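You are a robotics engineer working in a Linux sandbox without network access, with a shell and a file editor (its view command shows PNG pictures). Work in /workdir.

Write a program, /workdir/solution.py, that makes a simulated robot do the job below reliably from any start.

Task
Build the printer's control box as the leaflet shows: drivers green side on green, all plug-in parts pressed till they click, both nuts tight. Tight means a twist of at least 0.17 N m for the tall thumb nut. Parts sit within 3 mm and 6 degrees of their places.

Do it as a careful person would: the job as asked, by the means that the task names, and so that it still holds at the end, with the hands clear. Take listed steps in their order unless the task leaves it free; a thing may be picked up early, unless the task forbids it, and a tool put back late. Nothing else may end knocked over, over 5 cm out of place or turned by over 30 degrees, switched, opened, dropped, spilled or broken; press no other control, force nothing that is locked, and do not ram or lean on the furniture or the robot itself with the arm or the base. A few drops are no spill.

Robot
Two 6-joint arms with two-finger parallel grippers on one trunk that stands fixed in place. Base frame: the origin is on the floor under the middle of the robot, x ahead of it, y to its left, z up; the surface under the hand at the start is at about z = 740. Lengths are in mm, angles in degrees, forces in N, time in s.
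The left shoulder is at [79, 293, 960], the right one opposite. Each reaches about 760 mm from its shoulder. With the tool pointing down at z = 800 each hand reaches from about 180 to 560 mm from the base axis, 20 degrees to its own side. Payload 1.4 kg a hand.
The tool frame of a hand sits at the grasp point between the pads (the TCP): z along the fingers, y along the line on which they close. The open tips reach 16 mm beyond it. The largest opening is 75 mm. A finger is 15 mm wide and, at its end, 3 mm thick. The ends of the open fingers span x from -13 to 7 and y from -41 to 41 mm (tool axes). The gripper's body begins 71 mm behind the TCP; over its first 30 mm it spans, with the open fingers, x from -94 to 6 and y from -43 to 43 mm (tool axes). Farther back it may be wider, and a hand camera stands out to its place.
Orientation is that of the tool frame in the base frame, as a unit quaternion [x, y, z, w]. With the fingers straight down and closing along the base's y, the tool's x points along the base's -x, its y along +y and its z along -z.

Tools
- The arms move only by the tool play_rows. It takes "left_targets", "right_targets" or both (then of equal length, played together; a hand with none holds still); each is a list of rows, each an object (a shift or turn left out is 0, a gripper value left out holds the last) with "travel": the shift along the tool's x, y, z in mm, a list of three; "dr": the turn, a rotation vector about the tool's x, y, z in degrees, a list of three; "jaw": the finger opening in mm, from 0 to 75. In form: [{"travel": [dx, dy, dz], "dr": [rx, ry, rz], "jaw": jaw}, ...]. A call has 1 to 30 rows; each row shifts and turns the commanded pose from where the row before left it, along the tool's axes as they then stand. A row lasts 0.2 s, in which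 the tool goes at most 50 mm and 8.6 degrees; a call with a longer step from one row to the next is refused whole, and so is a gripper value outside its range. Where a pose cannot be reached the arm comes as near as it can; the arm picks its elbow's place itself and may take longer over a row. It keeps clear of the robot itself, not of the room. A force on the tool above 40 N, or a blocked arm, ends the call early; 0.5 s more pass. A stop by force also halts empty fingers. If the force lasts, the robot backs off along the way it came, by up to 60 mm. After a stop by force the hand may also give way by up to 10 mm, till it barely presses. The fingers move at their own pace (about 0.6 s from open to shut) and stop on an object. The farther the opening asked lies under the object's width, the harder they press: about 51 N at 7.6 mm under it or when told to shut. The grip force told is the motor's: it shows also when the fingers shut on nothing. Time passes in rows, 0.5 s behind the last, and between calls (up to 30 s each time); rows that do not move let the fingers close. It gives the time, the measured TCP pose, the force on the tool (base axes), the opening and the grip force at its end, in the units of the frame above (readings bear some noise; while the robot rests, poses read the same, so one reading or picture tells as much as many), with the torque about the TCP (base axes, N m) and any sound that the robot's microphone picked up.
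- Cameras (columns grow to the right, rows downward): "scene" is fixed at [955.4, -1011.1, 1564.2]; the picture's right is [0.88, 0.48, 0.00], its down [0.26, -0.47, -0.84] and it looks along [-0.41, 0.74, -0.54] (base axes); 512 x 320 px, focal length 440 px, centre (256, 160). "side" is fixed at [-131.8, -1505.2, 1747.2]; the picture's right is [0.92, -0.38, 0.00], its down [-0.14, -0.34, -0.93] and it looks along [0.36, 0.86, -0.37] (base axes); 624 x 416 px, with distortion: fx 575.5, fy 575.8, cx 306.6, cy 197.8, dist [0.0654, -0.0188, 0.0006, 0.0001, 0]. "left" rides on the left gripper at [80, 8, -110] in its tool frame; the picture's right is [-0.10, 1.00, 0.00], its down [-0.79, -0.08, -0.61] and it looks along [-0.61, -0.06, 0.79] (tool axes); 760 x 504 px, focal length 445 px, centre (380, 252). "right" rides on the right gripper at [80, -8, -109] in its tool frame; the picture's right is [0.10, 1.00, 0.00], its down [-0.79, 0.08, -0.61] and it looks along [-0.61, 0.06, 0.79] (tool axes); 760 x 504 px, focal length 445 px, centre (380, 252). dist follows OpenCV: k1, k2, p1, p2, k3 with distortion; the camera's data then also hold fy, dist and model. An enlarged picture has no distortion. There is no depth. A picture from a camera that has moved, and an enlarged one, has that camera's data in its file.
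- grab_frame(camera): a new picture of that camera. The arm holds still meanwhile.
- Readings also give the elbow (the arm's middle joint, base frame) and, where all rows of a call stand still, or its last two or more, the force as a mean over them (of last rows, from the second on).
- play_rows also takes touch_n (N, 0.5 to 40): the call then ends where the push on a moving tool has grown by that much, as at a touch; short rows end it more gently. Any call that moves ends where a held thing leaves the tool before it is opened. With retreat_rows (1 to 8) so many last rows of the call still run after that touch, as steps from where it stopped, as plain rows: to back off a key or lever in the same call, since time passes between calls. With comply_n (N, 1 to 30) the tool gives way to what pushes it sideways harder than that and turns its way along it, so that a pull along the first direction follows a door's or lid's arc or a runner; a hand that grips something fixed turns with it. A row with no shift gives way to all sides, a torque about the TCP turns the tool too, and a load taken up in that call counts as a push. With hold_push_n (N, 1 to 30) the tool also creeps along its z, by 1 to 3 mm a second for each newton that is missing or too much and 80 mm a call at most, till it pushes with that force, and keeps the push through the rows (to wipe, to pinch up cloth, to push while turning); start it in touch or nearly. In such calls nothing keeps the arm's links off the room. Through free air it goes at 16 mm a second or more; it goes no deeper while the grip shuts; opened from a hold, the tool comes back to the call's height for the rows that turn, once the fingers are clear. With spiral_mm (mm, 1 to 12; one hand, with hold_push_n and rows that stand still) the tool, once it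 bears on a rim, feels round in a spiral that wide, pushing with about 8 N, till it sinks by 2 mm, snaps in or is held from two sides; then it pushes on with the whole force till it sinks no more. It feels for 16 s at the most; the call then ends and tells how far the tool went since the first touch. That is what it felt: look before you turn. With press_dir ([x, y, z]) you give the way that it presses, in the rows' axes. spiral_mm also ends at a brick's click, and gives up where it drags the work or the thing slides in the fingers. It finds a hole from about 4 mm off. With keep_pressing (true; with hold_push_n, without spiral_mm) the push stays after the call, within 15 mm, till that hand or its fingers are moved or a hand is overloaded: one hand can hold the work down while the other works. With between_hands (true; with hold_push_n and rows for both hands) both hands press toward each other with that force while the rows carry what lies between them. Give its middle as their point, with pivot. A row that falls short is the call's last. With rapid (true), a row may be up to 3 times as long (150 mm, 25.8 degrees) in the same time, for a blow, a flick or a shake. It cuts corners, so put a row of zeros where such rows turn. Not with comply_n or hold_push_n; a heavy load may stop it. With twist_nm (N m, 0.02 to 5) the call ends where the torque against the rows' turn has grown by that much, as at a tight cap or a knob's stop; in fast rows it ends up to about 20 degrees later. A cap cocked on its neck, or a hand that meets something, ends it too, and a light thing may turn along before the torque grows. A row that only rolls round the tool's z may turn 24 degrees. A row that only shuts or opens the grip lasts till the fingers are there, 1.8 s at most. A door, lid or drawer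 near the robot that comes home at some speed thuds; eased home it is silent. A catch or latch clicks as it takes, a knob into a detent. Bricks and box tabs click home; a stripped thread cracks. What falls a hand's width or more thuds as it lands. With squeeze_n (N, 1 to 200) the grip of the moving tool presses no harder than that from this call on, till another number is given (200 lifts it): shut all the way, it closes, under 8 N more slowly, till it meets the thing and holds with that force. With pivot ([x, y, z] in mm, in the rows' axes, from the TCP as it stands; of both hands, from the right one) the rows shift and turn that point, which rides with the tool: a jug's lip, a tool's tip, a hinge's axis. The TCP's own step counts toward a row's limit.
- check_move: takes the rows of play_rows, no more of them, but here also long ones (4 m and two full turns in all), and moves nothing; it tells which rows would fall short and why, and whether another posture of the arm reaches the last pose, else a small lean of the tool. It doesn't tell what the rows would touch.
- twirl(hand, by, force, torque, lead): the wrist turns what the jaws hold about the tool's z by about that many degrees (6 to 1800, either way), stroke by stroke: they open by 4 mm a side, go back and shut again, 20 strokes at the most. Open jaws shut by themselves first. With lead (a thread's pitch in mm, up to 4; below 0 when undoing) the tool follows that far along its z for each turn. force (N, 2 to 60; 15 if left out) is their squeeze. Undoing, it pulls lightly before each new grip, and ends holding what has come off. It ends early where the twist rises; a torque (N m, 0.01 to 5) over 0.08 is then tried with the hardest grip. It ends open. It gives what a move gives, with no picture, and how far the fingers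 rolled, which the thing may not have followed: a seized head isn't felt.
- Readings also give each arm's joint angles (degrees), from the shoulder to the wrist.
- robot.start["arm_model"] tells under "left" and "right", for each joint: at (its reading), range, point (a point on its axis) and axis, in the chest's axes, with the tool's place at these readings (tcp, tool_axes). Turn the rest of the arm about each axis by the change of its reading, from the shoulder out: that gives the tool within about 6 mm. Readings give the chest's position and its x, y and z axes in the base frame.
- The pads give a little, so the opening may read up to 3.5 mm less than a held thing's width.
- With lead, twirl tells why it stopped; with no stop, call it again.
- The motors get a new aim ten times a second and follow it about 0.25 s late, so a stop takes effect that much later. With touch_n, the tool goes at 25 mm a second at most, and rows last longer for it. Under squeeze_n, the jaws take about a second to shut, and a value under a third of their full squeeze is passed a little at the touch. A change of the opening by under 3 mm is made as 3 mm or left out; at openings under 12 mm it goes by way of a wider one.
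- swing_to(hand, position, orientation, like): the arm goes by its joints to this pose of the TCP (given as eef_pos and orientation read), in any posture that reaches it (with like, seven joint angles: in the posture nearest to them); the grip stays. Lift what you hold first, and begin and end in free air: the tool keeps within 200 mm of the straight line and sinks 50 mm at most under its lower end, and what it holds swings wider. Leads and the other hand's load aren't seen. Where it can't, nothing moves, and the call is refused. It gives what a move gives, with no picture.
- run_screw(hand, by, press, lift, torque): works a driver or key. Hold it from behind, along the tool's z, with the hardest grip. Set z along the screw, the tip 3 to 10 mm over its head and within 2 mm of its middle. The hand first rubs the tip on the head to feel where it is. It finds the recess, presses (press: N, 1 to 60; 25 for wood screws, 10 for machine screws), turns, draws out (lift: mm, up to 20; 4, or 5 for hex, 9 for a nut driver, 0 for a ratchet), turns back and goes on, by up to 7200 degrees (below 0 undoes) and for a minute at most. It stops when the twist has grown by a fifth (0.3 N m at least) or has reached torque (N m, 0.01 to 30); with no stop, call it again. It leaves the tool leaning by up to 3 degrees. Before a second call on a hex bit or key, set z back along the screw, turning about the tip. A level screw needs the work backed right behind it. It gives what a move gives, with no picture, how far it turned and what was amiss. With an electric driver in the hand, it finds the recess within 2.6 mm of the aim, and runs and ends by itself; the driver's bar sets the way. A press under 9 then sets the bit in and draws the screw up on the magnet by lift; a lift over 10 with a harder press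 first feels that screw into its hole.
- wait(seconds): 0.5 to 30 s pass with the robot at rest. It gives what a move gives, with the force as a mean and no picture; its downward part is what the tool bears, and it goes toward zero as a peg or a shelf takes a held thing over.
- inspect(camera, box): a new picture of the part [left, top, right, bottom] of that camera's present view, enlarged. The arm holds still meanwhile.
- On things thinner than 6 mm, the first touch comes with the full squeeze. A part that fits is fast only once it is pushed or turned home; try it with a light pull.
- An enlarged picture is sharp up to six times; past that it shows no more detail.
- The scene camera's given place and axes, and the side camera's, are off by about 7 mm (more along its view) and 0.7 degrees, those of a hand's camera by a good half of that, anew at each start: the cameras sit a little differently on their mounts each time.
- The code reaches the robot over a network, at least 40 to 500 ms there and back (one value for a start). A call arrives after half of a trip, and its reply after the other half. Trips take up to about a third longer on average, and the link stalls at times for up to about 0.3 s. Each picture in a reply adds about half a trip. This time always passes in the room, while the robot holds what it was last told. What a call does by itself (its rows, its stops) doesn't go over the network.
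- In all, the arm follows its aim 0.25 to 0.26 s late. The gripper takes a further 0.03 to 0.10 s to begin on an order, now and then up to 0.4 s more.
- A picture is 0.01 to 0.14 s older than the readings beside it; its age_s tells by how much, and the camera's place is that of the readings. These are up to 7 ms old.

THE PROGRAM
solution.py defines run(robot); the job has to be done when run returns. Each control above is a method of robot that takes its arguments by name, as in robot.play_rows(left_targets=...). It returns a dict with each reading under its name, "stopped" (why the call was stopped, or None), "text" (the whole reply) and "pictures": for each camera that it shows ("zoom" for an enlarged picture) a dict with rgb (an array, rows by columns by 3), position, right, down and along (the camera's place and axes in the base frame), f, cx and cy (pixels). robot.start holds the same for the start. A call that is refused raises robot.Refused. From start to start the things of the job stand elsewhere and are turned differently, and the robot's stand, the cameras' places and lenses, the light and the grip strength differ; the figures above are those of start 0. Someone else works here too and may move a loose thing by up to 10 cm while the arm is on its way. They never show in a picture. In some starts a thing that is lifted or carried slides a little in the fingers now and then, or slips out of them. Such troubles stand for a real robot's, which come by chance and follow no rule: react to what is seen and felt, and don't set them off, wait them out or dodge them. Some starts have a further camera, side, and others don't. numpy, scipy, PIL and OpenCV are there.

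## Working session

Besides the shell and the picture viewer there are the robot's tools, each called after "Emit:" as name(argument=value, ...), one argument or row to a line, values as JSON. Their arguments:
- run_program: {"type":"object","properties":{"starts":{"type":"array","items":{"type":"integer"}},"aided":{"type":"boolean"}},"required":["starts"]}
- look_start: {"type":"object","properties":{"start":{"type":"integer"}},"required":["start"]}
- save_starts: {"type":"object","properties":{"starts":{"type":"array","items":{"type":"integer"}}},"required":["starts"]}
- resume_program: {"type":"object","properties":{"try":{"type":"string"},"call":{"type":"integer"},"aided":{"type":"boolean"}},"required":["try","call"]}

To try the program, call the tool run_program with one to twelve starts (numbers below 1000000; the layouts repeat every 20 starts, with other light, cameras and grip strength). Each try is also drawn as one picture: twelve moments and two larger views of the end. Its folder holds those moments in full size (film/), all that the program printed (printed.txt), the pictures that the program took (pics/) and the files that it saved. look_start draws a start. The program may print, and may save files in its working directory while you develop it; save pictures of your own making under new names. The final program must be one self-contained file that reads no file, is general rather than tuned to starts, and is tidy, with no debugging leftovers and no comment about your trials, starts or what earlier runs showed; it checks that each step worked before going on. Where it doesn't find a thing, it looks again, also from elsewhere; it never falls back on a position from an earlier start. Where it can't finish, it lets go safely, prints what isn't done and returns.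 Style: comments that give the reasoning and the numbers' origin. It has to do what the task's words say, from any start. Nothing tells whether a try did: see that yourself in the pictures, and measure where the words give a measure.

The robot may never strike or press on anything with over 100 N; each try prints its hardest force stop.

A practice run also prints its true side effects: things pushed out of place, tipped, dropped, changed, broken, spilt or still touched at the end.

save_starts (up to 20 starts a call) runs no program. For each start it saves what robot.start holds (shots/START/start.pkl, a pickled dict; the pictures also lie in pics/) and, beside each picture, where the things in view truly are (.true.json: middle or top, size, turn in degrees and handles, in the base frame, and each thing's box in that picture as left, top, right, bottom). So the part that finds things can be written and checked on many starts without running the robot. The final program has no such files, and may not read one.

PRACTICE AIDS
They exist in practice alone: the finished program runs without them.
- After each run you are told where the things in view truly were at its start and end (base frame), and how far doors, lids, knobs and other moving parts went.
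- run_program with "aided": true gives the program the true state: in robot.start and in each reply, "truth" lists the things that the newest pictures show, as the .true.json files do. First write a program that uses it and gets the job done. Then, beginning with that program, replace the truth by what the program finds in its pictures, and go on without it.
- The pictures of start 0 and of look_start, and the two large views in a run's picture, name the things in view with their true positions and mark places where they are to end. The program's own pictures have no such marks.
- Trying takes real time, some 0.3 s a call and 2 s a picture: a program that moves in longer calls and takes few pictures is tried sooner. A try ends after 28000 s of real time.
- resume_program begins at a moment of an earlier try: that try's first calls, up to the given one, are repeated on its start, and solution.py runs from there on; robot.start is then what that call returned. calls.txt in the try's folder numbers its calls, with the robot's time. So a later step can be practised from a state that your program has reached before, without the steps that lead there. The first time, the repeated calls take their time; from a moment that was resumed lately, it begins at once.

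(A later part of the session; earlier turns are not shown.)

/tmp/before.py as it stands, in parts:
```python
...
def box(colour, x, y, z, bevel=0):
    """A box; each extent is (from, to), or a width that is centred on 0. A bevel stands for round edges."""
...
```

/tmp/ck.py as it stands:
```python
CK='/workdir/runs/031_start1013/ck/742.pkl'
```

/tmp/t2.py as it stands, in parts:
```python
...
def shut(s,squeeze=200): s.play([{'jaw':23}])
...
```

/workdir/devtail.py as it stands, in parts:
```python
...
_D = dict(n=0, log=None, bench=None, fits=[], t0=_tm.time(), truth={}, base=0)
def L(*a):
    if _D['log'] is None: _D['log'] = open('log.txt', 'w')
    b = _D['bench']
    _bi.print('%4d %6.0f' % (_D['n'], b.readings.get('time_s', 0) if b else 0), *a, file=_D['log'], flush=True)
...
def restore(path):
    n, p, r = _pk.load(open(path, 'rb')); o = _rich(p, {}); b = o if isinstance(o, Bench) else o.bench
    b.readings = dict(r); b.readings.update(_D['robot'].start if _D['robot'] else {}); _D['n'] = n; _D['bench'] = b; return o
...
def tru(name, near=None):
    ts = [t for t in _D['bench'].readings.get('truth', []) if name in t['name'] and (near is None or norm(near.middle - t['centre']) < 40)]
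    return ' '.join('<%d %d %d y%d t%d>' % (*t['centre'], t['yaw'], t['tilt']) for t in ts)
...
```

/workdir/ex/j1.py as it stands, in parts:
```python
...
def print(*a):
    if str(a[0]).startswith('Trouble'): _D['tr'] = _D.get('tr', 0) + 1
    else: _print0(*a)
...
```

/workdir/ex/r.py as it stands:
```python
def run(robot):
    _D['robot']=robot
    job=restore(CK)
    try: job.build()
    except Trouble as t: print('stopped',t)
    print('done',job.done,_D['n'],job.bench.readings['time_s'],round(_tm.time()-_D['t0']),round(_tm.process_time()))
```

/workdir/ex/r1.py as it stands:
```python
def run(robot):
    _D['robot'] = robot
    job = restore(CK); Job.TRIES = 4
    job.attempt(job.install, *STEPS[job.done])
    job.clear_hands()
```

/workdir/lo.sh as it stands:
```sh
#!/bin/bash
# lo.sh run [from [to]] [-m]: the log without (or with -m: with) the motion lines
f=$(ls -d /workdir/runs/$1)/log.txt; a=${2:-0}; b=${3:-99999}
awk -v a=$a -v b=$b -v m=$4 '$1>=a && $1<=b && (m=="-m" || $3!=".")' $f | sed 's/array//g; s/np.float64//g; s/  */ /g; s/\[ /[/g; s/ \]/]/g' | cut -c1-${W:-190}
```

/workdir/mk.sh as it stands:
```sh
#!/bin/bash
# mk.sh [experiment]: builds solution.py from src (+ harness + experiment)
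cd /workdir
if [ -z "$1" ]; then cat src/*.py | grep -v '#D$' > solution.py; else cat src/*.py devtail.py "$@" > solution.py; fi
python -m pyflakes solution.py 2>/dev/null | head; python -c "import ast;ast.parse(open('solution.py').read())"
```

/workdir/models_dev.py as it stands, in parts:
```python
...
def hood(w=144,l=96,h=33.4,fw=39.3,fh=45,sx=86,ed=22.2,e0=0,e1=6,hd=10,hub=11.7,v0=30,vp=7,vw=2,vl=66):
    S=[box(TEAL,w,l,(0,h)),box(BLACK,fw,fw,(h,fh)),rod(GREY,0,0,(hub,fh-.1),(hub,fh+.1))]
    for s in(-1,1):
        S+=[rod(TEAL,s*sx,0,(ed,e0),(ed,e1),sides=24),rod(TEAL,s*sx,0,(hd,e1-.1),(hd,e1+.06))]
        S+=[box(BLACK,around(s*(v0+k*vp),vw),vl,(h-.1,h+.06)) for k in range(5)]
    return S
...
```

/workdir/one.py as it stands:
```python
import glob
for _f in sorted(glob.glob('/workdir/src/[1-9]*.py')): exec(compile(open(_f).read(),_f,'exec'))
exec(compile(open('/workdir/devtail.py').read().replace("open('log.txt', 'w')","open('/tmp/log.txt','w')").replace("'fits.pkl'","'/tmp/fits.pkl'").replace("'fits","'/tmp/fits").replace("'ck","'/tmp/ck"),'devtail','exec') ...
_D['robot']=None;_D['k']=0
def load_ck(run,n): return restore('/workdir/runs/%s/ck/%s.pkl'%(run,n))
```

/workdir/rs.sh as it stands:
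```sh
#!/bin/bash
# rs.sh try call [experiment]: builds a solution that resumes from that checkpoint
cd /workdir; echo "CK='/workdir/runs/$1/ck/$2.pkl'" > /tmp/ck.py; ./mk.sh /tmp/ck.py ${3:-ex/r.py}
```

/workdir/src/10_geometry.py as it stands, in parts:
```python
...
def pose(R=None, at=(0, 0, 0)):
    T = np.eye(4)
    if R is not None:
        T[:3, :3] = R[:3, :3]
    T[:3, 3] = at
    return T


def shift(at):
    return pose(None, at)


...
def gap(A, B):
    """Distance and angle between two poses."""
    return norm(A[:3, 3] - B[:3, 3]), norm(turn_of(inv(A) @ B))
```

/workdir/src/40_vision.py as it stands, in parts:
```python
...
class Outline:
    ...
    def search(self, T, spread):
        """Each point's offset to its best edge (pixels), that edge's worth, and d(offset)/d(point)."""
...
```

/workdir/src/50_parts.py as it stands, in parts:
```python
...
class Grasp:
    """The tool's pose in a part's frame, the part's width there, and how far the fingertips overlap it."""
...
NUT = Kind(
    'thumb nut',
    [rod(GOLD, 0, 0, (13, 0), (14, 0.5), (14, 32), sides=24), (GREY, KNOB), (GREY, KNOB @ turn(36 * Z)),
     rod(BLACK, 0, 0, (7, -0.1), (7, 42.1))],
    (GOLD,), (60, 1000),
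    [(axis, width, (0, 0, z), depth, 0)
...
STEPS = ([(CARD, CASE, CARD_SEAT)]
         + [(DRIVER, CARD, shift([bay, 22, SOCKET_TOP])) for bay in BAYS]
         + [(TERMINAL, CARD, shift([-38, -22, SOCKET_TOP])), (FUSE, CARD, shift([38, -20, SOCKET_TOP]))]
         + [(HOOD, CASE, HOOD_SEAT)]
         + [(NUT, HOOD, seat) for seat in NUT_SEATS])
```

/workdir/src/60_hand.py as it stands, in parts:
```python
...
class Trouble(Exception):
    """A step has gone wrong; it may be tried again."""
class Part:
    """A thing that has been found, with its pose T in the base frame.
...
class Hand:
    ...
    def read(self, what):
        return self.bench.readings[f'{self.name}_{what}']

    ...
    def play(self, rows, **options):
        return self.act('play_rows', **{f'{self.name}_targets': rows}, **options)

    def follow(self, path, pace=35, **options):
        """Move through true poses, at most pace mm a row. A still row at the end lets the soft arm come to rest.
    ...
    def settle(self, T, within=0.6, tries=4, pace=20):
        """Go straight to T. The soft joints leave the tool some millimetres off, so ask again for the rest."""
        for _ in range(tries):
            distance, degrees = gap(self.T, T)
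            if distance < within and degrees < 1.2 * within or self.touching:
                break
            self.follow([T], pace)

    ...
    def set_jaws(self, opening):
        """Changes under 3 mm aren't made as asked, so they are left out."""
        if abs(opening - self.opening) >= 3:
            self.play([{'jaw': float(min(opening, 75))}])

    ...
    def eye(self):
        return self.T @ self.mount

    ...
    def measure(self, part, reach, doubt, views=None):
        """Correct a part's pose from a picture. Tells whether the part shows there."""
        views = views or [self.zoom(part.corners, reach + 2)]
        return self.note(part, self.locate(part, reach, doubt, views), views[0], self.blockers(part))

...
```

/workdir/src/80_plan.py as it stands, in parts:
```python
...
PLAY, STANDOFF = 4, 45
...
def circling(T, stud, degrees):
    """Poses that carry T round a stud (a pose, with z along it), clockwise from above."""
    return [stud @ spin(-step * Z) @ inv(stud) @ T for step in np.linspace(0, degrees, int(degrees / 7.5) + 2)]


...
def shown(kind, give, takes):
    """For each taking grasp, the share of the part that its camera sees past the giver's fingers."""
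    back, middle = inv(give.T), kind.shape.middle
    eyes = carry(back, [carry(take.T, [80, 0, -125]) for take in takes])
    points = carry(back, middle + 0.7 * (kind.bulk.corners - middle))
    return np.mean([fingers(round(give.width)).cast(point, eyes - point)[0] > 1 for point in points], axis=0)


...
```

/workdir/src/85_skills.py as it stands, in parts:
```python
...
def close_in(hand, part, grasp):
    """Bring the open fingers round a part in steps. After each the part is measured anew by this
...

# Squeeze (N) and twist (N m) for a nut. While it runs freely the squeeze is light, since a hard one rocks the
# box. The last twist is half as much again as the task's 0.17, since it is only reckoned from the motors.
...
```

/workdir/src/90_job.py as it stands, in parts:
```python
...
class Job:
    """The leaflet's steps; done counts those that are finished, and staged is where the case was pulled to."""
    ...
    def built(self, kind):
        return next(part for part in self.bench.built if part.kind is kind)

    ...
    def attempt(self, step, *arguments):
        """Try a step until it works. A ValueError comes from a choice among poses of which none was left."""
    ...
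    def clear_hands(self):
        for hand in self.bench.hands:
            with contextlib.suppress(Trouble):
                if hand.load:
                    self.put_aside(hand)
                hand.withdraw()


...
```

```bash
cd /workdir; grep -E "stroke|tighten|TROUBLE|meet" runs/033_start1013/log.txt | sed 's/  */ /g' | cut -c1-220; W=230 ./lo.sh 033_start1013 742 752 -m
```

```text
 742 1235 tighten 8.340616222638593 left 140 11.999999999999988 [361.3 48.8 798.2] [ 13.6 44.9 -88.3]
 751 1257 . l 21 d [ -15.1 -356.7 80.4] at [452. 140.8 860.9] F [-1.5 0.5 -0.2] w 32.0 left hand out of reach, approached as far as the arm can: row 19 (row 19: the arm would meet the other arm; short by 10.0 mm and 3.0 
 753 1258 . l 2 d [ 6.7 -10.2 5. ] at [452.3 140.8 860.7] F [-0.9 0. -0.6] w 40.0 left hand out of reach, approached as far as the arm can: row 1 (row 1: the arm would meet the other arm; short by 14.0 mm and 3.0 degrees
 754 1259 . l 2 d [ 6.7 -10.2 5. ] at [452.3 140.8 860.7] F [-1.7 0.8 0.1] w 40.0 left hand out of reach, approached as far as the arm can: row 1 (row 1: the arm would meet the other arm; short by 14.0 mm and 3.0 degrees
 756 1262 . l 3 d [ 4.6 -9.7 26.5] at [452.2 140.4 856.2] F [-1.6 0.6 -0.6] w 40.0 left hand out of reach, approached as far as the arm can: row 1 (row 1: the arm would meet the other arm; short by 10.0 mm and 0.0 degree
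 767 1281 stroke False False 140 w 22.3 at [-0.3 -1.5 50.4] F [2.2 0. 3.5] Tq [ 2. -2. 4.] <465 153 786 y-147 t0> <393 106 754 y30 t0>
 775 1300 stroke False False 139 w 22.7 at [-0.7 -1.7 51.4] F [-2. -0.2 0.4] Tq [ 2. -12. 1.] <465 157 786 y74 t0> <393 109 754 y31 t0>
 781 1317 stroke False False 139 w 22.7 at [-0.5 0.1 51. ] F [0. 0.1 0.7] Tq [-3. -2. 5.] <465 158 786 y-65 t0> <393 111 754 y31 t0>
 789 1337 stroke False False 140 w 22.3 at [-0.3 -2. 50.2] F [-0.7 0.5 -1.1] Tq [ 9. -1. 3.] <465 163 785 y156 t0> <393 114 754 y32 t0>
 795 1353 stroke False False 139 w 22.7 at [ 0.5 -1.2 49.3] F [ 0.9 0.1 -0.3] Tq [-6. 9. 1.] <464 167 785 y17 t0> <393 117 754 y32 t0>
 803 1372 stroke False False 139 w 22.7 at [-0.5 -0.9 50.6] F [ 2.1 -1.5 0.7] Tq [5. 3. 0.] <464 169 784 y-121 t0> <394 119 754 y33 t0>
 810 1390 stroke False False 140 w 22.3 at [-1.1 -1. 49.5] F [ 0.9 -0.8 3. ] Tq [ 4. 15. 5.] <464 171 784 y99 t0> <394 121 754 y33 t0>
 817 1407 stroke False False 139 w 22.7 at [-0.6 0.1 49.5] F [-1. 0.2 0.5] Tq [-1. -1. 2.] <464 172 784 y-40 t0> <395 122 754 y33 t0>
 824 1425 stroke False False 140 w 22.3 at [-0.1 -0.6 49.5] F [ 0.1 -1.4 0.7] Tq [0. 5. 5.] <464 174 783 y-178 t0> <395 123 754 y33 t0>
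 832 1445 stroke False False 139 w 22.7 at [-0.6 -0.7 50.1] F [ 1.6 -1. 3.1] Tq [-6. 7. 3.] <465 174 783 y42 t0> <395 124 754 y33 t0>
 838 1462 stroke False False 139 w 22.7 at [-0. -0.5 49.1] F [-1.9 0.9 -0.8] Tq [ 0. -9. 6.] <464 176 783 y-96 t0> <395 125 754 y34 t0>
 844 1480 stroke False False 140 w 22.3 at [-0.3 0.1 50.5] F [-1.4 -0.8 0.9] Tq [-2. -8. 4.] <463 177 782 y125 t0> <395 125 754 y34 t0>
 850 1497 stroke False False 139 w 22.7 at [-0.3 0.2 51.7] F [-0.4 -0.8 1.9] Tq [-7. 6. 1.] <463 178 782 y-15 t0> <395 126 754 y35 t0>
 857 1514 stroke False False 139 w 22.7 at [ 0.7 2.1 52.2] F [ 2.3 -0.5 1.3] Tq [ 0. 12. 3.] <463 179 781 y-153 t0> <395 126 754 y35 t0>
 863 1531 stroke False False 139 w 22.3 at [ 0.2 -1. 50.4] F [ 1.6 -0.6 0.8] Tq [-2. 12. 3.] <462 180 781 y68 t0> <395 127 754 y35 t0>
 870 1544 stroke False True 15 w 22.7 at [ 1.8 1.8 50.1] F [-1.3 1.2 -0.2] Tq [-3. -4. -5.] <462 180 781 y54 t0> <395 127 754 y35 t0>
 878 1555 stroke True True 27 w 22.0 at [ 1.2 2.1 51.7] F [-1.9 0.5 -1.7] Tq [ -4. -21. -12.] <463 180 781 y27 t0> <395 127 755 y35 t0>
 885 1564 stroke True True 11 w 22.0 at [ 1.9 1. 51.5] F [-1.9 0.8 -1.3] Tq [-9. -3. -6.] <463 180 781 y17 t0> <395 127 755 y35 t0>
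 742 1235 tighten 8.340616222638593 left 140 11.999999999999988 [361.3 48.8 798.2] [13.6 44.9 -88.3]
 743 1238 . l 15 d [264.6 213.1 -149.7] at [247.7 442.2 970.3] F [-0.5 0.1 -0.7] w 32.0 
 744 1244 . r 24 d [124.5 411.2 228.] at [357.3 51.2 828.2] F [0.9 -0.7 0.4] w 22.0 
 745 1245 . r 1 d [0 0 0] [0] {'squeeze_n': 200} at [356.1 50.1 826.2] F [1.2 0.4 -0.4] w 0.0 
 746 1246 . r 2 d [-6.4 1.2 17.] at [361.7 52.1 810.9] F [-0.4 -0.5 -0.1] w 0.0 
 747 1247 . r 2 d [-0.6 0.1 1.7] at [362.9 53.2 810.3] F [-0.1 0.4 -0.1] w 0.0 
 748 1248 . r 2 d [-0.8 -1.1 0.5] at [362.1 51.9 807.7] F [0.1 0.1 0.5] w 0.0 
 749 1250 . r 10 d [0 0 0] {'hold_push_n': 5, 'press_dir': [-0.34551179652593944, -0.3226799614586488, 0.8811919432986564]} at [361.3 54. 806.3] F [-1.1 -2.8 6.1] w 0.0 
 750 1252 . r 5 d [0 0 0] {'hold_push_n': 20, 'press_dir': [-0.36428285252104103, -0.32298954391401696, 0.8734848355188249], 'keep_pressing': True} at [360.5 55.1 804.] F [-3. -14. 22.] w 0.0 
 751 1257 . l 21 d [-15.1 -356.7 80.4] at [452. 140.8 860.9] F [-1.5 0.5 -0.2] w 32.0 left hand out of reach, approached as far as the arm can: row 19 (row 19: the arm would meet the other arm; short by 10.0 mm and 3.0 degrees)
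 752 1258 . l 1 d [0 0 0] [40.0] at [452.3 140.8 860.7] F [-0.9 0.9 0.2] w 40.0 
```

```bash
cd /workdir; cat > /tmp/nt.py <<'E'
import glob,re
for f in sorted(glob.glob('runs/029*/log.txt')+glob.glob('runs/031*/log.txt')):
    seq=[];out=[]
    for l in open(f):
        m=re.search(r'stroke (\w+) (\w+) (\d+) .*?<\d+ -?\d+ (\d+) y(-?\d+) t\d+> <\d+ -?\d+ \d+ y(-?\d+)',l)
        if m: seq.append((m[1][0],m[2][0],int(m[3]),int(m[4]),int(m[5])-int(m[6])))
        elif 'done' in l and seq:
            s=' '.join('%s%s%d/%d'%(b[0],b[1],b[2],(a[4]-b[4]+20)%360-20) for a,b in list(zip(seq,seq[1:]))[-4:])
            out.append('%2d %-42s'%(len(seq),s)); seq=[]
    print(f.split('/')[1][4:],' | '.join(out))
E
python3 /tmp/nt.py; grep -l crack runs/*/log.txt | head
```

```text
start300 18 FF139/140 FT41/28 TT40/30 TT11/2           | 18 FF139/139 FT31/29 TT30/29 TT3/7           
start303 18 FF139/139 FT23/17 TT38/39 TT3/0            | 18 FF139/139 FT28/26 TT26/26 TT5/1           
start304 18 FF139/138 FT27/25 TT35/35 TT4/2            | 24 FF99/99 FT20/20 TT12/12 TT3/5             
start305 17 TF140/139 TF139/139 TT82/81 TT14/13        | 18 FF139/140 FT18/17 TT29/30 TT6/5           
start306 18 FF140/138 FT18/20 TT27/25 TT6/1            | 18 FF140/140 FT17/17 TT29/27 TT5/4           
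start307 18 FF139/139 FT24/19 TT38/39 TT3/1            | 18 FF139/139 FT30/20 TT31/30 TT7/6           
start308 18 FF139/138 FT17/18 TT29/29 TT8/7            | 18 FF140/141 FT21/18 TT32/32 TT4/3           
start309 18 FF139/141 FT30/21 TT35/34 TT3/1            | 18 FF139/139 FT20/12 TT23/23 TT3/2           
start311 18 FF140/141 FT27/17 TT27/27 TT9/10           | 18 FF139/136 FT28/30 TT33/34 TT4/4           
start312 18 TF140/139 TF139/138 TT13/12 TT5/4          | 18 FF139/136 FT25/27 TT31/31 TT6/9           
start315 18 FF140/138 FT21/22 TT28/27 TT4/2            | 18 FF139/139 FT33/29 TT28/28 TT7/7           
start316 18 FF140/140 FT35/22 TT33/30 TT5/3            | 18 FF140/140 FT37/23 TT33/26 TT6/3           
start1001 18 FF139/138 FT26/26 TT36/35 TT4/4            | 18 FF139/139 FT27/18 TT29/29 TT4/3           
start1007 18 FF139/138 FT23/21 TT32/33 TT3/3            | 18 FF139/138 FT20/19 TT12/9 TT5/4            
start1010 18 FF139/137 FT18/19 TT28/28 TT6/2            | 18 FF139/136 FT19/19 TT28/27 TT6/6           
start1013 18 FF140/139 FT33/18 TT31/30 TT4/4           
start1017 18 FF139/136 FT24/23 TT31/30 TT19/5           | 18 FF140/139 FT34/26 TT31/28 TT6/5           
start401 18 FF139/141 FT37/21 TT20/21 TT14/14          | 18 FF139/140 FT19/16 TT29/29 TT5/4           
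start403 18 FF140/140 FT23/16 TT34/33 TT4/4            | 18 FF140/139 FT33/25 TT29/27 TT10/9          
start405 18 FF139/140 FT14/13 TT37/36 TT5/5            | 18 FF140/140 FT31/22 TT29/28 TT7/7           
start406 18 FF140/142 FT13/13 TT27/26 TT12/12          | 18 FF139/141 FT16/16 TT29/27 TT4/4           
start409 18 FF139/140 FT21/20 TT30/29 TT5/5            | 18 FF140/140 FT32/20 TT28/28 TT3/2           
start413 18 FF140/138 FT22/22 TT29/29 TT4/4            | 18 FF139/139 FT24/18 TT30/30 TT6/6           
start415 18 FF139/137 FT21/21 TT33/30 TT10/10          | 18 FF140/142 FT35/19 TT26/23 TT7/7           
```

```bash
cd /workdir; cat > /tmp/nt2.py <<'E'
import glob,re
rows=[]
for f in sorted(glob.glob('runs/029*/log.txt')+glob.glob('runs/031*/log.txt')):
    seq=[];y0=None
    for l in open(f):
        m=re.search(r'measure . thumb nut .* yaw -?\d+/(-?\d+)',l)
        if m and not seq: ny=int(m[1])
        m=re.search(r'measure . hood .* yaw -?\d+/(-?\d+)',l)
        if m and not seq: hy=int(m[1])
        if 'inserted thumb' in l: y0=ny-hy
        m=re.search(r'stroke (\w+) (\w+) (\d+) .*?<\d+ -?\d+ (\d+) y(-?\d+) t\d+> <\d+ -?\d+ \d+ y(-?\d+)',l)
        if m: seq.append((m[1][0],m[2][0],int(m[3]),int(m[4]),int(m[5])-int(m[6])))
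        elif 'done' in l and seq:
            inc=[(a[4]-b[4]+20)%360-20 for a,b in zip(seq,seq[1:])]
            first=(y0-seq[0][4]-130)%180+130
            rows.append((first+sum(inc),first,inc[-3:],f.split('/')[1][4:])); seq=[]
for r in sorted(rows): print(*r,end=' | ')
E
python3 /tmp/nt2.py
```

```text
2172 198 [19, 9, 4] start1007 | 2175 158 [20, 12, 5] start304 | 2176 197 [12, 23, 2] start309 | 2188 196 [20, 25, 1] start306 | 2188 197 [26, 26, 1] start303 | 2190 197 [16, 27, 4] start406 | 2190 197 [19, 27, 6] start1010 | 2190 197 [19, 28, 2] start1010 | 2190 198 [16, 29, 4] start401 | 2190 201 [18, 29, 3] start1001 | 2191 197 [22, 27, 2] start315 | 2191 198 [17, 27, 4] start306 | 2192 192 [28, 30, 2] start300 | 2192 195 [26, 28, 5] start1017 | 2192 198 [18, 32, 3] start308 | 2193 194 [138, 12, 4] start312 | 2193 198 [19, 23, 7] start415 | 2193 198 [20, 28, 2] start409 | 2193 198 [22, 29, 4] start413 | 2193 198 [23, 26, 3] start316 | 2193 199 [17, 30, 5] start305 | 2194 196 [22, 28, 7] start405 | 2194 196 [22, 30, 3] start316 | 2194 197 [20, 30, 6] start307 | 2194 200 [18, 30, 4] start1013 | 2195 197 [16, 33, 4] start403 | 2195 199 [18, 29, 7] start308 | 2196 196 [21, 33, 3] start1007 | 2196 196 [25, 27, 9] start403 | 2196 197 [29, 28, 7] start315 | 2196 198 [21, 30, 10] start415 | 2196 199 [17, 39, 0] start303 | 2196 201 [18, 30, 6] start413 | 2197 198 [20, 29, 5] start409 | 2197 199 [25, 35, 2] start304 | 2197 201 [17, 27, 10] start311 | 2198 196 [29, 29, 7] start300 | 2198 198 [21, 34, 1] start309 | 2198 198 [23, 30, 5] start1017 | 2198 198 [30, 34, 4] start311 | 2199 200 [13, 26, 12] start406 | 2200 201 [19, 39, 1] start307 | 2201 200 [13, 36, 5] start405 | 2201 200 [139, 81, 13] start305 | 2204 199 [21, 21, 14] start401 | 2204 199 [26, 35, 4] start1001 | 2204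 199 [27, 31, 9] start312 | 
```

```bash
cd /workdir; for r in 031_start1007 029_start304 029_start309 031_start405; do echo == $r; n=$(grep " stroke " runs/$r/log.txt | tail -3 | head -1 | awk '{print $1}'); W=250 ./lo.sh $r $((n-1)) $((n+16)) -m | grep -E "stroke|twist|squeeze" | cut -c1-250; done
```

```text
== 031_start1007
1143 2370 . r 1 d [0 0 0] [0] {'squeeze_n': 14} at [342.6 -4.8 808.6] F [0. 1.1 1.3] w 22.8 
1144 2372 . r 20 d [-6.5 5.8 -0.9] {'twist_nm': 0.1} at [341.4 -4.5 809.2] F [2.2 2. 2.1] w 22.8 stopped in row 4 (right hand): the torque grew by the amount asked; the commanded pose is now the measured one stopped in row 4 (right hand): the torque 
1144 2372 stroke False True 20 w 22.8 at [1.9 1.5 49.6] F [2.2 2. 2.1] Tq [-5. 5. -9.] <338 1 781 y158 t0> <389 70 754 y-129 t0>
1150 2381 . r 1 d [0 0 0] [0] {'squeeze_n': 200} at [342.8 -4.9 807.4] F [0.3 -0.9 -0.4] w 22.2 
1151 2382 . r 20 d [-4.2 3.7 -1.] {'twist_nm': 0.26} at [341.7 -4.7 807.6] F [-0.1 -0.4 1.4] w 22.0 stopped in row 3 (right hand): the torque grew by the amount asked; the commanded pose is now the measured one stopped in row 3 (right hand): the torq
1151 2382 stroke True True 12 w 22.0 at [1.2 0.5 48.8] F [-0.1 -0.4 1.4] Tq [21. -12. -11.] <338 1 781 y149 t0> <389 70 755 y-129 t0>
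1157 2391 . r 1 d [0 0 0] [0] {'squeeze_n': 200} at [342.3 -4.4 807.6] F [-0.9 -0.6 0.1] w 22.4 
1158 2392 . r 20 d [-4.8 2.5 -0.9] {'twist_nm': 0.26} at [342.4 -4.8 807.8] F [-0.3 0.3 1.5] w 22.4 stopped in row 3 (right hand): the torque grew by the amount asked; the commanded pose is now the measured one stopped in row 3 (right hand): the torq
1158 2392 stroke True True 5 w 22.4 at [1.2 1.3 48.9] F [-0.3 0.3 1.5] Tq [20. -18. -5.] <338 1 782 y145 t0> <389 70 755 y-129 t0>
== 029_start304
1412 2522 . r 1 d [0 0 0] [0] {'squeeze_n': 14} at [433.6 88. 819.4] F [-3.2 -2.2 0.5] w 22.9 
1413 2524 . r 15 d [0.1 13.8 -1.6] {'twist_nm': 0.1} at [430.9 87.8 819.1] F [-1.1 -1.2 0.] w 22.9 stopped in row 4 (right hand): the torque grew by the amount asked; the commanded pose is now the measured one stopped in row 4 (right hand): the torqu
1413 2524 stroke False True 20 w 22.9 at [7. -3.6 49.] F [-1.1 -1.2 0.] Tq [1. 2. -5.] <426 90 790 y69 t4> <409 172 758 y-81 t4>
1418 2531 . r 1 d [0 0 0] [0] {'squeeze_n': 200} at [433.3 88.3 822.] F [-1.6 -1.9 0.2] w 22.3 
1419 2532 . r 15 d [-0.3 12.5 -1.5] {'twist_nm': 0.26} at [431.9 87.7 820.3] F [-0.9 -0.4 0.1] w 22.3 stopped in row 3 (right hand): the torque grew by the amount asked; the commanded pose is now the measured one stopped in row 3 (right hand): the to
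1419 2532 stroke True True 12 w 22.3 at [7.1 -2.7 50.8] F [-0.9 -0.4 0.1] Tq [-3. -5. -9.] <427 89 788 y57 t3> <409 172 758 y-81 t3>
1424 2539 . r 1 d [0 0 0] [0] {'squeeze_n': 200} at [433.7 87.7 821.2] F [0.5 -0.4 1.2] w 22.0 
1425 2540 . r 15 d [-0.3 13.2 -1.4] {'twist_nm': 0.26} at [432.9 87.5 821.4] F [-1.9 -0.5 0.3] w 21.8 stopped in row 2 (right hand): the torque grew by the amount asked; the commanded pose is now the measured one stopped in row 2 (right hand): the to
1425 2540 stroke True True 3 w 21.8 at [7.7 -2.1 52.3] F [-1.9 -0.5 0.3] Tq [-14. 4. -10.] <427 90 790 y52 t3> <410 173 758 y-81 t3>
== 029_start309
1151 2222 . l 1 d [0 0 0] [0] {'squeeze_n': 14} at [430.6 119.4 810.2] F [-1.4 0.7 -0.6] w 22.4 
1152 2224 . l 20 d [-1.9 0.9 4.1] {'twist_nm': 0.1} at [431.5 120.3 809.5] F [2.4 0.1 3.] w 22.4 stopped in row 4 (left hand): the torque grew by the amount asked; the commanded pose is now the measured one stopped in row 4 (left hand): the torque gr
1152 2224 stroke False True 20 w 22.4 at [-0.1 -0.8 49.7] F [2.4 0.1 3.] Tq [0. 4. -5.] <433 123 781 y147 t0> <389 49 754 y-118 t0>
1159 2233 . l 1 d [0 0 0] [0] {'squeeze_n': 200} at [430.5 120. 809.] F [1.6 -0.2 -0.1] w 22.0 
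1160 2235 . l 20 d [-4.1 0.2 4.2] {'twist_nm': 0.26} at [431.4 119.8 808.6] F [0.9 0.3 0.8] w 22.0 stopped in row 4 (left hand): the torque grew by the amount asked; the commanded pose is now the measured one stopped in row 4 (left hand): the torque 
1160 2235 stroke True True 23 w 22.0 at [-0.9 -0.4 48.9] F [0.9 0.3 0.8] Tq [-14. -2. -8.] <434 122 782 y124 t0> <389 49 755 y-118 t0>
1166 2243 . l 1 d [0 0 0] [0] {'squeeze_n': 200} at [431.5 119.3 810.9] F [-0.4 -1.5 -0.2] w 22.4 
1167 2244 . l 20 d [-2.3 0.1 4.2] {'twist_nm': 0.26} at [433.1 118.4 810.4] F [1.4 -0.3 1.6] w 22.4 stopped in row 2 (left hand): the torque grew by the amount asked; the commanded pose is now the measured one stopped in row 2 (left hand): the torque
1167 2244 stroke True True 3 w 22.4 at [-0.5 -2.2 49.8] F [1.4 -0.3 1.6] Tq [-8. 5. -9.] <436 122 781 y121 t0> <390 49 755 y-119 t0>
== 031_start405
1250 2138 . l 1 d [0 0 0] [0] {'squeeze_n': 14} at [407.9 231.6 806.7] F [0.9 0.4 1.7] w 22.7 
1251 2141 . l 20 d [-0.1 3.3 1.7] {'twist_nm': 0.1} at [408.4 232.9 806.1] F [1.7 1.2 2.7] w 22.3 stopped in row 5 (left hand): the torque grew by the amount asked; the commanded pose is now the measured one stopped in row 5 (left hand): the torque g
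1251 2141 stroke False True 31 w 22.3 at [-0.3 -0.5 48.9] F [1.7 1.2 2.7] Tq [-2. 0. -6.] <409 234 781 y86 t0> <377 154 754 y-109 t0>
1257 2149 . l 1 d [0 0 0] [0] {'squeeze_n': 200} at [407.6 232.3 807.3] F [1.8 1.2 3.9] w 22.0 
1258 2151 . l 20 d [-1.4 2.6 1.8] {'twist_nm': 0.26} at [407.3 232.6 807.] F [1.3 1.7 2.3] w 22.0 stopped in row 5 (left hand): the torque grew by the amount asked; the commanded pose is now the measured one stopped in row 5 (left hand): the torque g
1258 2151 stroke True True 29 w 22.0 at [-1.2 0.4 49.7] F [1.3 1.7 2.3] Tq [-11. 1. -4.] <408 235 781 y58 t0> <377 155 754 y-109 t0>
1264 2159 . l 1 d [0 0 0] [0] {'squeeze_n': 200} at [408. 233. 807.3] F [0.7 0.4 3.1] w 22.0 
1265 2160 . l 20 d [0. 2.3 1.7] {'twist_nm': 0.26} at [408. 232.1 807.4] F [1.6 1.9 2.7] w 22.0 stopped in row 3 (left hand): the torque grew by the amount asked; the commanded pose is now the measured one stopped in row 3 (left hand): the torque gre
1265 2160 stroke True True 7 w 22.0 at [-2. -0.7 50.1] F [1.6 1.9 2.7] Tq [-11. 20. -13.] <408 235 781 y51 t0> <377 155 754 y-109 t0>
```

```bash
cd /workdir; cat > ex/r2.py <<'E'
def screw_down(hand, nut, hood, seat, grasp, stroke):
    opening = 40
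    close_in(hand, hood, Grasp(grasp, opening - 2 * PLAY, 6))
    from_stud = shift(-(hood.T @ seat)[:3, 3]) @ hood.T @ grasp
    for k, stroke in enumerate([140] * 14 + [90, 140, 140]):
        hand.shut(14 if k < 15 else 200)
        start = hand.T
        if k < 15:
            hand.follow(circling(start, hood.T @ seat, stroke)[1:])
            L('stroke', '%.0f' % gap(start, hand.T)[1], tru('nut', nut), tru('case'))
        else:
            for T in circling(start, hood.T @ seat, stroke)[1:]:
                hand.follow([T]); hand.play([{}] * 3)
                F, Q = np.array(hand.read('contact_force')), np.array(hand.read('ft_torque'))
                R = hand.reading
                j6 = (Q + np.cross(0.044 * R[:3, 0], F)) @ R[:3, 2]
                L('step', '%.0f' % gap(start, hand.T)[1], 'F', F, 'Tq', Q * 100, 'j6 %.1f' % (j6 * 100), tru('nut', nut), tru('case'), hand.bench.heard[-30:])
        hand.set_jaws(opening)
        back = circling(shift((hood.T @ seat)[:3, 3]) @ from_stud, hood.T @ seat, gap(start, hand.T)[1])[::-1]
        hand.follow([shift(14 * Z) @ T for T in [hand.T] + back])
        hand.measure(hood, 8, (4, 2))
        hand.settle(shift((hood.T @ seat)[:3, 3]) @ from_stud, 1.5, tries=3)
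def run(robot):
    _D['robot'] = robot
    job = restore(CK); Job.TRIES = 1; job.bench.heard = ''
    try: job.attempt(job.install, *STEPS[job.done])
    except Trouble: pass
    job.clear_hands()
E
./rs.sh 031_start1013 742 ex/r2.py
```

```text
(no output)
```

Emit:
resume_program(
  try="031_start1013",
  call=742,
  aided=true,
)

```text
start 1013: the program ran to its end; ended at 1630 s after 214 calls; force stops 0; side effects: none; picture: runs/034_start1013/film.png
truly, at the start (base frame, mm): controller case middle [391.0, 101.0, 754.0], turned 33.0 degrees; controller card middle [419.0, -131.0, 757.0], turned -46.0 degrees; fan hood middle [371.0, 417.0, 768.0], turned -138.0 degrees; motor driver middle [235.0, -318.0, 757.0], turned -139.0 degrees; motor driver middle [278.0, -297.0, 757.0], turned 117.0 degrees; motor driver middle [174.0, -211.0, 748.0], turned 149.0 degrees; motor driver middle [330.0, -292.0, 758.0], turned -91.0 degrees; flat fuse middle [206.0, -121.0, 746.0], turned 1.0 degrees; terminal block middle [234.0, -269.0, 751.0], turned 166.0 degrees; tall thumb nut middle [204.0, 214.0, 750.0], turned 52.0 degrees; tall thumb nut middle [223.0, 396.0, 753.0], turned -109.0 degrees; circuit parts board middle [310.0, -180.0, 747.0], turned -90.0 degrees; fan hood board middle [314.0, 406.0, 743.0], turned -82.0 degrees; control box leaflet middle [643.0, 130.0, 873.0], turned -92.0 degrees
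truly, at the end (base frame, mm): controller case middle [395.0, 128.0, 755.0], turned 33.0 degrees; fan hood middle [393.0, 132.0, 777.0], turned -147.0 degrees; tall thumb nut middle [465.0, 178.0, 781.0], turned -104.0 degrees; tall thumb nut middle [223.0, 396.0, 753.0], turned -109.0 degrees; fan hood board middle [314.0, 406.0, 743.0], turned -82.0 degrees; orange t-shirt middle [511.0, -472.0, 776.0], its own corners (two of the hem, then the upper outer ends) [[516.0, -551.0, 745.0], [507.0, -479.0, 745.0], [609.0, -422.0, 745.0], [434.0, -527.0, 745.0]], the middle of its top edge [534.0, -388.0, 749.0], 21% lying open; circuit parts board middle [311.0, -183.0, 747.0], turned -89.0 degrees; laundry bin middle [520.0, -475.0, 782.0], turned 0.0 degrees
```

```bash
cd /workdir; grep -E " stroke | step |TROUBLE" runs/034_start1013/log.txt | sed 's/  */ /g' | cut -c1-170 | sed -n '1p;14,70p'
```

```text
 768 1280 stroke 139 <464 154 786 y-147 t0> <392 107 754 y30 t0>
 850 1483 stroke 139 <464 177 781 y-152 t0> <395 125 754 y34 t0>
 857 1499 stroke 89 <465 177 781 y119 t0> <396 126 754 y34 t0>
 864 1510 step 7 F [ 1.1 -0.4 3.9] Tq [11. 20. 6.] j6 -5.8 <464 178 781 y112 t0> <396 126 754 y34 t0> 
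 866 1512 step 15 F [0.1 0.6 4.1] Tq [ -9. -19. 3.] j6 -7.4 <464 178 781 y104 t0> <396 126 754 y34 t0> 
 868 1514 step 22 F [-0.7 -0.3 0.2] Tq [20. 12. 6.] j6 1.4 <464 178 781 y96 t0> <396 126 754 y34 t0> 
 870 1516 step 30 F [ 1.6 -0.2 4.1] Tq [12. 12. 7.] j6 -7.9 <464 178 781 y89 t0> <396 126 754 y34 t0> 
 872 1518 step 37 F [ 2.4 -1.5 3.8] Tq [27. 15. 8.] j6 -11.3 <464 178 781 y82 t0> <396 126 754 y34 t0> 
 874 1521 step 44 F [ 1.5 -1.2 3.8] Tq [27. 9. 5.] j6 -5.3 <464 178 781 y74 t0> <396 126 754 y34 t0> 
 876 1523 step 51 F [-0.9 0.2 0.5] Tq [ 8. -3. 7.] j6 -3.0 <464 178 781 y67 t0> <396 126 754 y34 t0> 
 878 1525 step 59 F [ 2. -2.7 5. ] Tq [23. 6. 7.] j6 -14.0 <464 178 781 y59 t0> <396 126 754 y34 t0> 
 880 1528 step 66 F [ 1.4 -2.9 -0.1] Tq [30. 2. 8.] j6 -13.3 <464 179 781 y52 t0> <396 126 754 y34 t0> 
 882 1530 step 73 F [ 0.5 -1.3 1.9] Tq [24. 0. 14.] j6 -13.0 <464 179 781 y45 t0> <396 127 754 y34 t0> 
 884 1532 step 81 F [-0.6 -1.6 -0.1] Tq [16. -6. 15.] j6 -17.9 <464 179 781 y38 t0> <396 127 754 y34 t0> 
 886 1534 step 88 F [-1.1 -1.4 -1. ] Tq [ 17. -14. 17.] j6 -19.2 <464 179 781 y30 t0> <396 127 754 y34 t0> 
 888 1536 step 95 F [-1.2 -3.2 -1.2] Tq [ 27. -13. 20.] j6 -27.6 <464 179 781 y23 t0> <396 127 754 y34 t0> 
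 890 1539 step 103 F [-1.2 -3.3 -2.5] Tq [ 31. -27. 21.] j6 -26.8 <464 179 781 y15 t0> <396 127 754 y34 t0> 
 892 1541 step 111 F [-0.4 -2.4 0.6] Tq [ 26. -23. 26.] j6 -26.8 <464 179 781 y8 t0> <396 127 754 y34 t0> 
 894 1543 step 117 F [ 1.9 -2. 0.8] Tq [17. -4. 28.] j6 -23.5 <464 179 781 y1 t0> <396 127 754 y34 t0> 
 896 1546 step 126 F [-0.5 -0.9 -2.1] Tq [ 10. -40. 29.] j6 -25.0 <465 179 781 y-7 t0> <396 128 754 y34 t0> 
 898 1548 step 132 F [ 2.4 -2.2 2.9] Tq [11. 3. 31.] j6 -24.2 <465 179 781 y-14 t0> <396 128 754 y34 t0> 
 900 1550 step 140 F [-0.8 -1.4 0.4] Tq [ 11. -26. 32.] j6 -31.0 <465 179 781 y-21 t0> <396 128 754 y33 t0> 
 908 1563 step 5 F [ 2.4 -2.1 3.8] Tq [21. 56. 35.] j6 -33.6 <465 179 781 y-25 t0> <396 128 754 y34 t0> 
 910 1566 step 15 F [ 1.3 -2.1 0.5] Tq [12. 25. 35.] j6 -37.4 <465 179 781 y-35 t0> <396 128 754 y33 t0> 
 912 1568 step 22 F [ 1.9 -2.7 3.6] Tq [21. 35. 43.] j6 -46.4 <466 179 781 y-42 t0> <396 128 754 y33 t0> 
 914 1570 step 29 F [ 3.9 -3. 3.2] Tq [15. 39. 44.] j6 -55.3 <466 179 781 y-49 t0> <396 128 754 y33 t0> 
 916 1572 step 36 F [ 2.1 -2.8 1.3] Tq [-2. 30. 47.] j6 -57.5 <466 179 781 y-56 t0> <396 128 754 y33 t0> 
 918 1574 step 44 F [ 2.6 -3.4 2.8] Tq [-3. 30. 55.] j6 -69.2 <466 179 781 y-63 t0> <396 128 754 y33 t0> 
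 920 1577 step 51 F [ 2. -2.7 0.2] Tq [-5. 24. 58.] j6 -69.4 <466 178 781 y-70 t0> <396 128 754 y33 t0> 
 922 1579 step 59 F [ 2.4 -3.9 2.2] Tq [ 0. 22. 54.] j6 -69.8 <466 178 781 y-76 t0> <396 128 754 y33 t0> 
 924 1581 step 67 F [ 0.1 -1.9 -0.4] Tq [-3. -6. 45.] j6 -52.9 <466 179 781 y-77 t0> <396 128 755 y33 t0> 
 926 1584 step 74 F [ 2.1 -3.4 0.2] Tq [-5. -1. 36.] j6 -50.6 <466 179 781 y-78 t0> <396 129 754 y33 t0> 
 928 1586 step 80 F [ 1.9 -4.2 -0.1] Tq [20. -1. 58.] j6 -68.4 <466 179 781 y-81 t0> <396 129 754 y33 t0> 
 930 1588 step 88 F [ 5.3 -3.6 1. ] Tq [-1. 15. 59.] j6 -66.1 <465 179 781 y-88 t0> <396 129 754 y33 t0> 
 932 1590 step 96 F [ 1.4 -4.7 -0.7] Tq [ 27. -11. 69.] j6 -76.7 <465 179 781 y-96 t0> <396 129 754 y33 t0> 
 934 1593 step 103 F [ 2.6 -5.7 0.6] Tq [ 40. -14. 61.] j6 -64.6 <465 179 781 y-100 t0> <396 129 754 y33 t0> 
 936 1595 step 111 F [ 2.4 -4.4 -0.1] Tq [10. 2. 55.] j6 -59.9 <465 180 781 y-101 t0> <396 129 754 y33 t0> 
 938 1597 step 119 F [ 1.1 -3.6 0.3] Tq [14. -8. 44.] j6 -46.8 <465 180 781 y-102 t0> <396 129 754 y33 t0> 
 940 1600 step 125 F [ 3.9 -3.3 3.1] Tq [-13. 10. 45.] j6 -41.2 <465 180 781 y-102 t0> <396 129 754 y33 t0> 
 942 1602 step 132 F [ 0.9 -3.9 0.6] Tq [-3. -6. 56.] j6 -59.2 <465 180 781 y-102 t0> <396 129 754 y33 t0> 
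 944 1604 step 140 F [ 0.3 -3.8 0.4] Tq [ 13. -12. 60.] j6 -60.3 <465 180 781 y-104 t0> <396 129 754 y33 t0> 
```

```bash
cd /workdir; cat > /tmp/nt3.py <<'E'
import glob,re,numpy as np
for f in sorted(glob.glob('runs/029*/log.txt')+glob.glob('runs/031*/log.txt')):
    seq=[];out=[]
    for l in open(f):
        if 'tighten' in l: h=l.split()[4][0]
        m=re.search(r'stroke False False .* Tq \[(.*?)\].*> <\d+ -?\d+ \d+ y-?\d+ t(\d+)',l)
        if m: seq.append((float(m[1].split()[2]),int(m[2])))
        elif 'done' in l and seq:
            s=np.array(seq); out.append('%s med %.0f sd %.1f max %.0f tilt %d'%(h,np.median(s[:,0]),s[:,0].std(),s[:,0].max(),s[:,1].max())); seq=[]
    g=re.findall(r"grasp_force",open(f).read())
    print(f.split('/')[1][4:],' | '.join(out))
E
python3 /tmp/nt3.py; grep -n "def L\b\|def L(" -A6 devtail.py | head -20; grep -n "grasp_force" devtail.py src/*.py
```

```text
start300 l med 2 sd 2.3 max 7 tilt 0 | r med 2 sd 2.0 max 5 tilt 0
start303 l med 2 sd 2.0 max 6 tilt 0 | r med 2 sd 1.9 max 5 tilt 0
start304 l med 3 sd 2.8 max 6 tilt 0 | r med 1 sd 2.8 max 6 tilt 4
start305 r med 7 sd 0.0 max 7 tilt 0 | l med 2 sd 1.9 max 5 tilt 0
start306 r med 3 sd 2.3 max 7 tilt 0 | l med 2 sd 2.1 max 6 tilt 0
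start307 r med 3 sd 1.6 max 5 tilt 0 | l med 2 sd 1.8 max 5 tilt 0
start308 r med 3 sd 1.7 max 6 tilt 0 | l med 2 sd 1.7 max 6 tilt 0
start309 r med 3 sd 1.5 max 7 tilt 0 | l med 4 sd 1.4 max 7 tilt 0
start311 l med 4 sd 2.8 max 8 tilt 0 | r med 2 sd 1.8 max 5 tilt 1
start312 r med 2 sd 1.2 max 4 tilt 0 | l med 3 sd 2.3 max 8 tilt 0
start315 l med 2 sd 1.9 max 7 tilt 0 | r med 2 sd 2.6 max 6 tilt 0
start316 r med 3 sd 2.3 max 6 tilt 0 | l med 3 sd 1.3 max 5 tilt 0
start1001 r med 3 sd 2.4 max 7 tilt 0 | l med 2 sd 2.2 max 5 tilt 0
start1007 l med 3 sd 2.5 max 8 tilt 0 | r med 2 sd 2.6 max 10 tilt 0
start1010 l med 2 sd 1.6 max 4 tilt 0 | r med 3 sd 2.2 max 7 tilt 0
start1013 r med 2 sd 1.7 max 4 tilt 0
start1017 r med 1 sd 2.6 max 6 tilt 0 | l med 3 sd 1.8 max 5 tilt 0
start401 r med 4 sd 2.7 max 11 tilt 0 | l med 2 sd 2.2 max 7 tilt 0
start403 l med 2 sd 2.7 max 8 tilt 0 | r med 1 sd 1.5 max 4 tilt 0
start405 r med 3 sd 2.6 max 7 tilt 0 | l med 3 sd 2.5 max 7 tilt 0
start406 r med 2 sd 2.2 max 9 tilt 0 | l med 2 sd 2.0 max 7 tilt 0
start409 r med 3 sd 2.0 max 7 tilt 0 | l med 3 sd 1.8 max 5 tilt 0
start413 r med 2 sd 2.2 max 6 tilt 0 | l med 4 sd 2.6 max 8 tilt 0
start415 r med 0 sd 2.9 max 5 tilt 0 | l med 2 sd 1.7 max 6 tilt 0
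7:def L(*a):
8-    if _D['log'] is None: _D['log'] = open('log.txt', 'w')
9-    b = _D['bench']
10-    _bi.print('%4d %6.0f' % (_D['n'], b.readings.get('time_s', 0) if b else 0), *a, file=_D['log'], flush=True)
11-KINDS = {k.name: k for k in (DRIVER, TERMINAL, FUSE, NUT, CARD, HOOD, CASE)}
12-_TN = {'motor driver': 'motor driver', 'terminal block': 'terminal block', 'fuse': 'flat fuse', 'thumb nut': 'tall thumb nut', 'card': 'controller card', 'hood': 'fan hood', 'case': 'controller case'}
13-_call0 = Bench.call
```

```bash
cd /workdir; export OMP_NUM_THREADS=1; cat > /tmp/e3.py <<'E'
import sys; sys.path.append('/workdir')
from ed import *
s=open('/workdir/src/85_skills.py').read()
i=s.index('# Squeeze (N) and twist (N m) for a nut.')
s=s[:i]+'''# A twist (N m) is read up to 0.1 too high, from the joints' friction. So a nut that still runs reads under
# RUNNING, and one that has the task's 0.17 reads ENOUGH at the most; TIGHT adds a margin to that.
RUNNING, ENOUGH, TIGHT = 0.13, 0.27, 0.35


def wind(hand, way):
    """Turn a nut along this way until it is tight. Returns the greatest twist that two readings running have shown.

    The robot's own stop on twist comes too early for this, as it counts in the friction's change of direction.
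    """
    last = twist = 0
    for T in way:
        hand.follow([T])
        now = hand.read('ft_torque')[2]
        last, twist = now, max(twist, min(last, now))
        L('wind', '%.2f' % now, np.array(hand.read('contact_force')), tru('nut', Part(NUT, shift(-50 * Z) @ pose(np.eye(3), T[:3, 3]))), tru('case'))  #D
        if twist > TIGHT:
            break
    return twist


def screw_down(hand, nut, hood, seat, grasp, stroke):
    """Turn the nut stroke by stroke until it is down, and then wind it tight.

    The fingers go by the hood, which shows far better than the nut between them. The nut is down after
    6 turns; 10 leave room for slip. Till then the squeeze is light, since a hard one rocks the box.
    """
    opening, down, twist = 40, False, 0
    close_in(hand, hood, Grasp(grasp, opening - 2 * PLAY, 6))
    # The box may creep round, but the hand has been planned with little room to follow that.
    from_stud = shift(-(hood.T @ seat)[:3, 3]) @ hood.T @ grasp
    for turned in range(stroke, 10 * 360, stroke):
        try:
            hand.shut(200 if down else 14)
            if abs(hand.opening - 23) > 4:
                hand.bench.built.remove(nut)
                nut.lost = True
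                raise Trouble('the fingers do not find the nut on its stud')
            start, before = hand.T, twist
            way = circling(start, hood.T @ seat, stroke)[1:]
            twist = wind(hand, way) if down else RUNNING * hand.follow(way, twist_nm=0.1)
            L('stroke', down, twist > 0, '%.0f' % gap(start, hand.T)[1], 'w', hand.opening, hand.read('grasp_force'), 'at', (inv(hood.T @ seat) @ hand.T)[:3, 3], 'F', np.array(hand.read('contact_force')), 'Tq', np.array(hand.read('ft_torque')) * 100, tru('nut', nut), tru('case'))  #D
        finally:
            hand.set_jaws(opening)
        # If a further stroke adds nothing, the fingers slip: the nut is as tight as they can make it.
        if twist > TIGHT or min(twist, before) > ENOUGH:
            print(f'A nut is tight: the twist reads {twist:.2f} N m.')
            return
        down = twist >= RUNNING or turned > 6 * 360
        # The way back leads over the knob's top: an open finger that caught on the hood would drag the box along.
        back = circling(shift((hood.T @ seat)[:3, 3]) @ from_stud, hood.T @ seat, gap(start, hand.T)[1])[::-1]
        hand.follow([shift(14 * Z) @ T for T in [hand.T] + back])
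        if not hand.measure(hood, 8, (4, 2)):
            raise Trouble('the box has moved')
        hand.settle(shift((hood.T @ seat)[:3, 3]) @ from_stud, 1.5, tries=3)
    raise Trouble('the nut does not come tight')
'''
open('/workdir/src/85_skills.py','w').write(s)
E
python3 /tmp/e3.py; cat > /tmp/t10.py <<'E'
import glob,re,pickle,os
exec(open('/workdir/one.py').read())
for f in sorted(glob.glob('runs/029*/log.txt')+glob.glob('runs/031*/log.txt')):
    run=f.split('/')[1]; n=re.search(r'checkpoint (\d+) holding thumb',open(f).read())[1]
    b=load_ck(run,n).bench; print(run[9:],max(h.read('grasp_force') for h in b.hands),end=' | ')
E
python3 /tmp/t10.py; ./rs.sh 031_start1013 742 ex/r1.py
```

```text
start300 18 FF139/140 FT41/28 TT40/30 TT11/2           | 18 FF139/139 FT31/29 TT30/29 TT3/7           
start303 18 FF139/139 FT23/17 TT38/39 TT3/0            | 18 FF139/139 FT28/26 TT26/26 TT5/1           
start304 18 FF139/138 FT27/25 TT35/35 TT4/2            | 24 FF99/99 FT20/20 TT12/12 TT3/5             
start305 17 TF140/139 TF139/139 TT82/81 TT14/13        | 18 FF139/140 FT18/17 TT29/30 TT6/5           
start306 18 FF140/138 FT18/20 TT27/25 TT6/1            | 18 FF140/140 FT17/17 TT29/27 TT5/4           
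start307 18 FF139/139 FT24/19 TT38/39 TT3/1            | 18 FF139/139 FT30/20 TT31/30 TT7/6           
start308 18 FF139/138 FT17/18 TT29/29 TT8/7            | 18 FF140/141 FT21/18 TT32/32 TT4/3           
start309 18 FF139/141 FT30/21 TT35/34 TT3/1            | 18 FF139/139 FT20/12 TT23/23 TT3/2           
start311 18 FF140/141 FT27/17 TT27/27 TT9/10           | 18 FF139/136 FT28/30 TT33/34 TT4/4           
start312 18 TF140/139 TF139/138 TT13/12 TT5/4          | 18 FF139/136 FT25/27 TT31/31 TT6/9           
start315 18 FF140/138 FT21/22 TT28/27 TT4/2            | 18 FF139/139 FT33/29 TT28/28 TT7/7           
start316 18 FF140/140 FT35/22 TT33/30 TT5/3            | 18 FF140/140 FT37/23 TT33/26 TT6/3           
start1001 18 FF139/138 FT26/26 TT36/35 TT4/4            | 18 FF139/139 FT27/18 TT29/29 TT4/3           
start1007 18 FF139/138 FT23/21 TT32/33 TT3/3            | 18 FF139/138 FT20/19 TT12/9 TT5/4            
start1010 18 FF139/137 FT18/19 TT28/28 TT6/2            | 18 FF139/136 FT19/19 TT28/27 TT6/6           
start1013 18 FF140/139 FT33/18 TT31/30 TT4/4           
start1017 18 FF139/136 FT24/23 TT31/30 TT19/5           | 18 FF140/139 FT34/26 TT31/28 TT6/5           
start401 18 FF139/141 FT37/21 TT20/21 TT14/14          | 18 FF139/140 FT19/16 TT29/29 TT5/4           
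start403 18 FF140/140 FT23/16 TT34/33 TT4/4            | 18 FF140/139 FT33/25 TT29/27 TT10/9          
start405 18 FF139/140 FT14/13 TT37/36 TT5/5            | 18 FF140/140 FT31/22 TT29/28 TT7/7           
start406 18 FF140/142 FT13/13 TT27/26 TT12/12          | 18 FF139/141 FT16/16 TT29/27 TT4/4           
start409 18 FF139/140 FT21/20 TT30/29 TT5/5            | 18 FF140/140 FT32/20 TT28/28 TT3/2           
start413 18 FF140/138 FT22/22 TT29/29 TT4/4            | 18 FF139/139 FT24/18 TT30/30 TT6/6           
start415 18 FF139/137 FT21/21 TT33/30 TT10/10          | 18 FF140/142 FT35/19 TT26/23 TT7/7           
300 51.0 | 303 57.1 | 304 50.1 | 305 57.6 | 306 52.2 | 307 51.0 | 308 56.0 | 309 59.9 | 311 51.8 | 312 53.8 | 315 57.0 | 316 58.8 | 1001 53.1 | 1007 51.0 | 1010 56.0 | 1013 52.7 | 1017 50.1 | 401 53.0 | 403 57.0 | 405 58.0 | 406 52.3 | 409 60.3 | 413 51.7 | 415 56.7 | 
```

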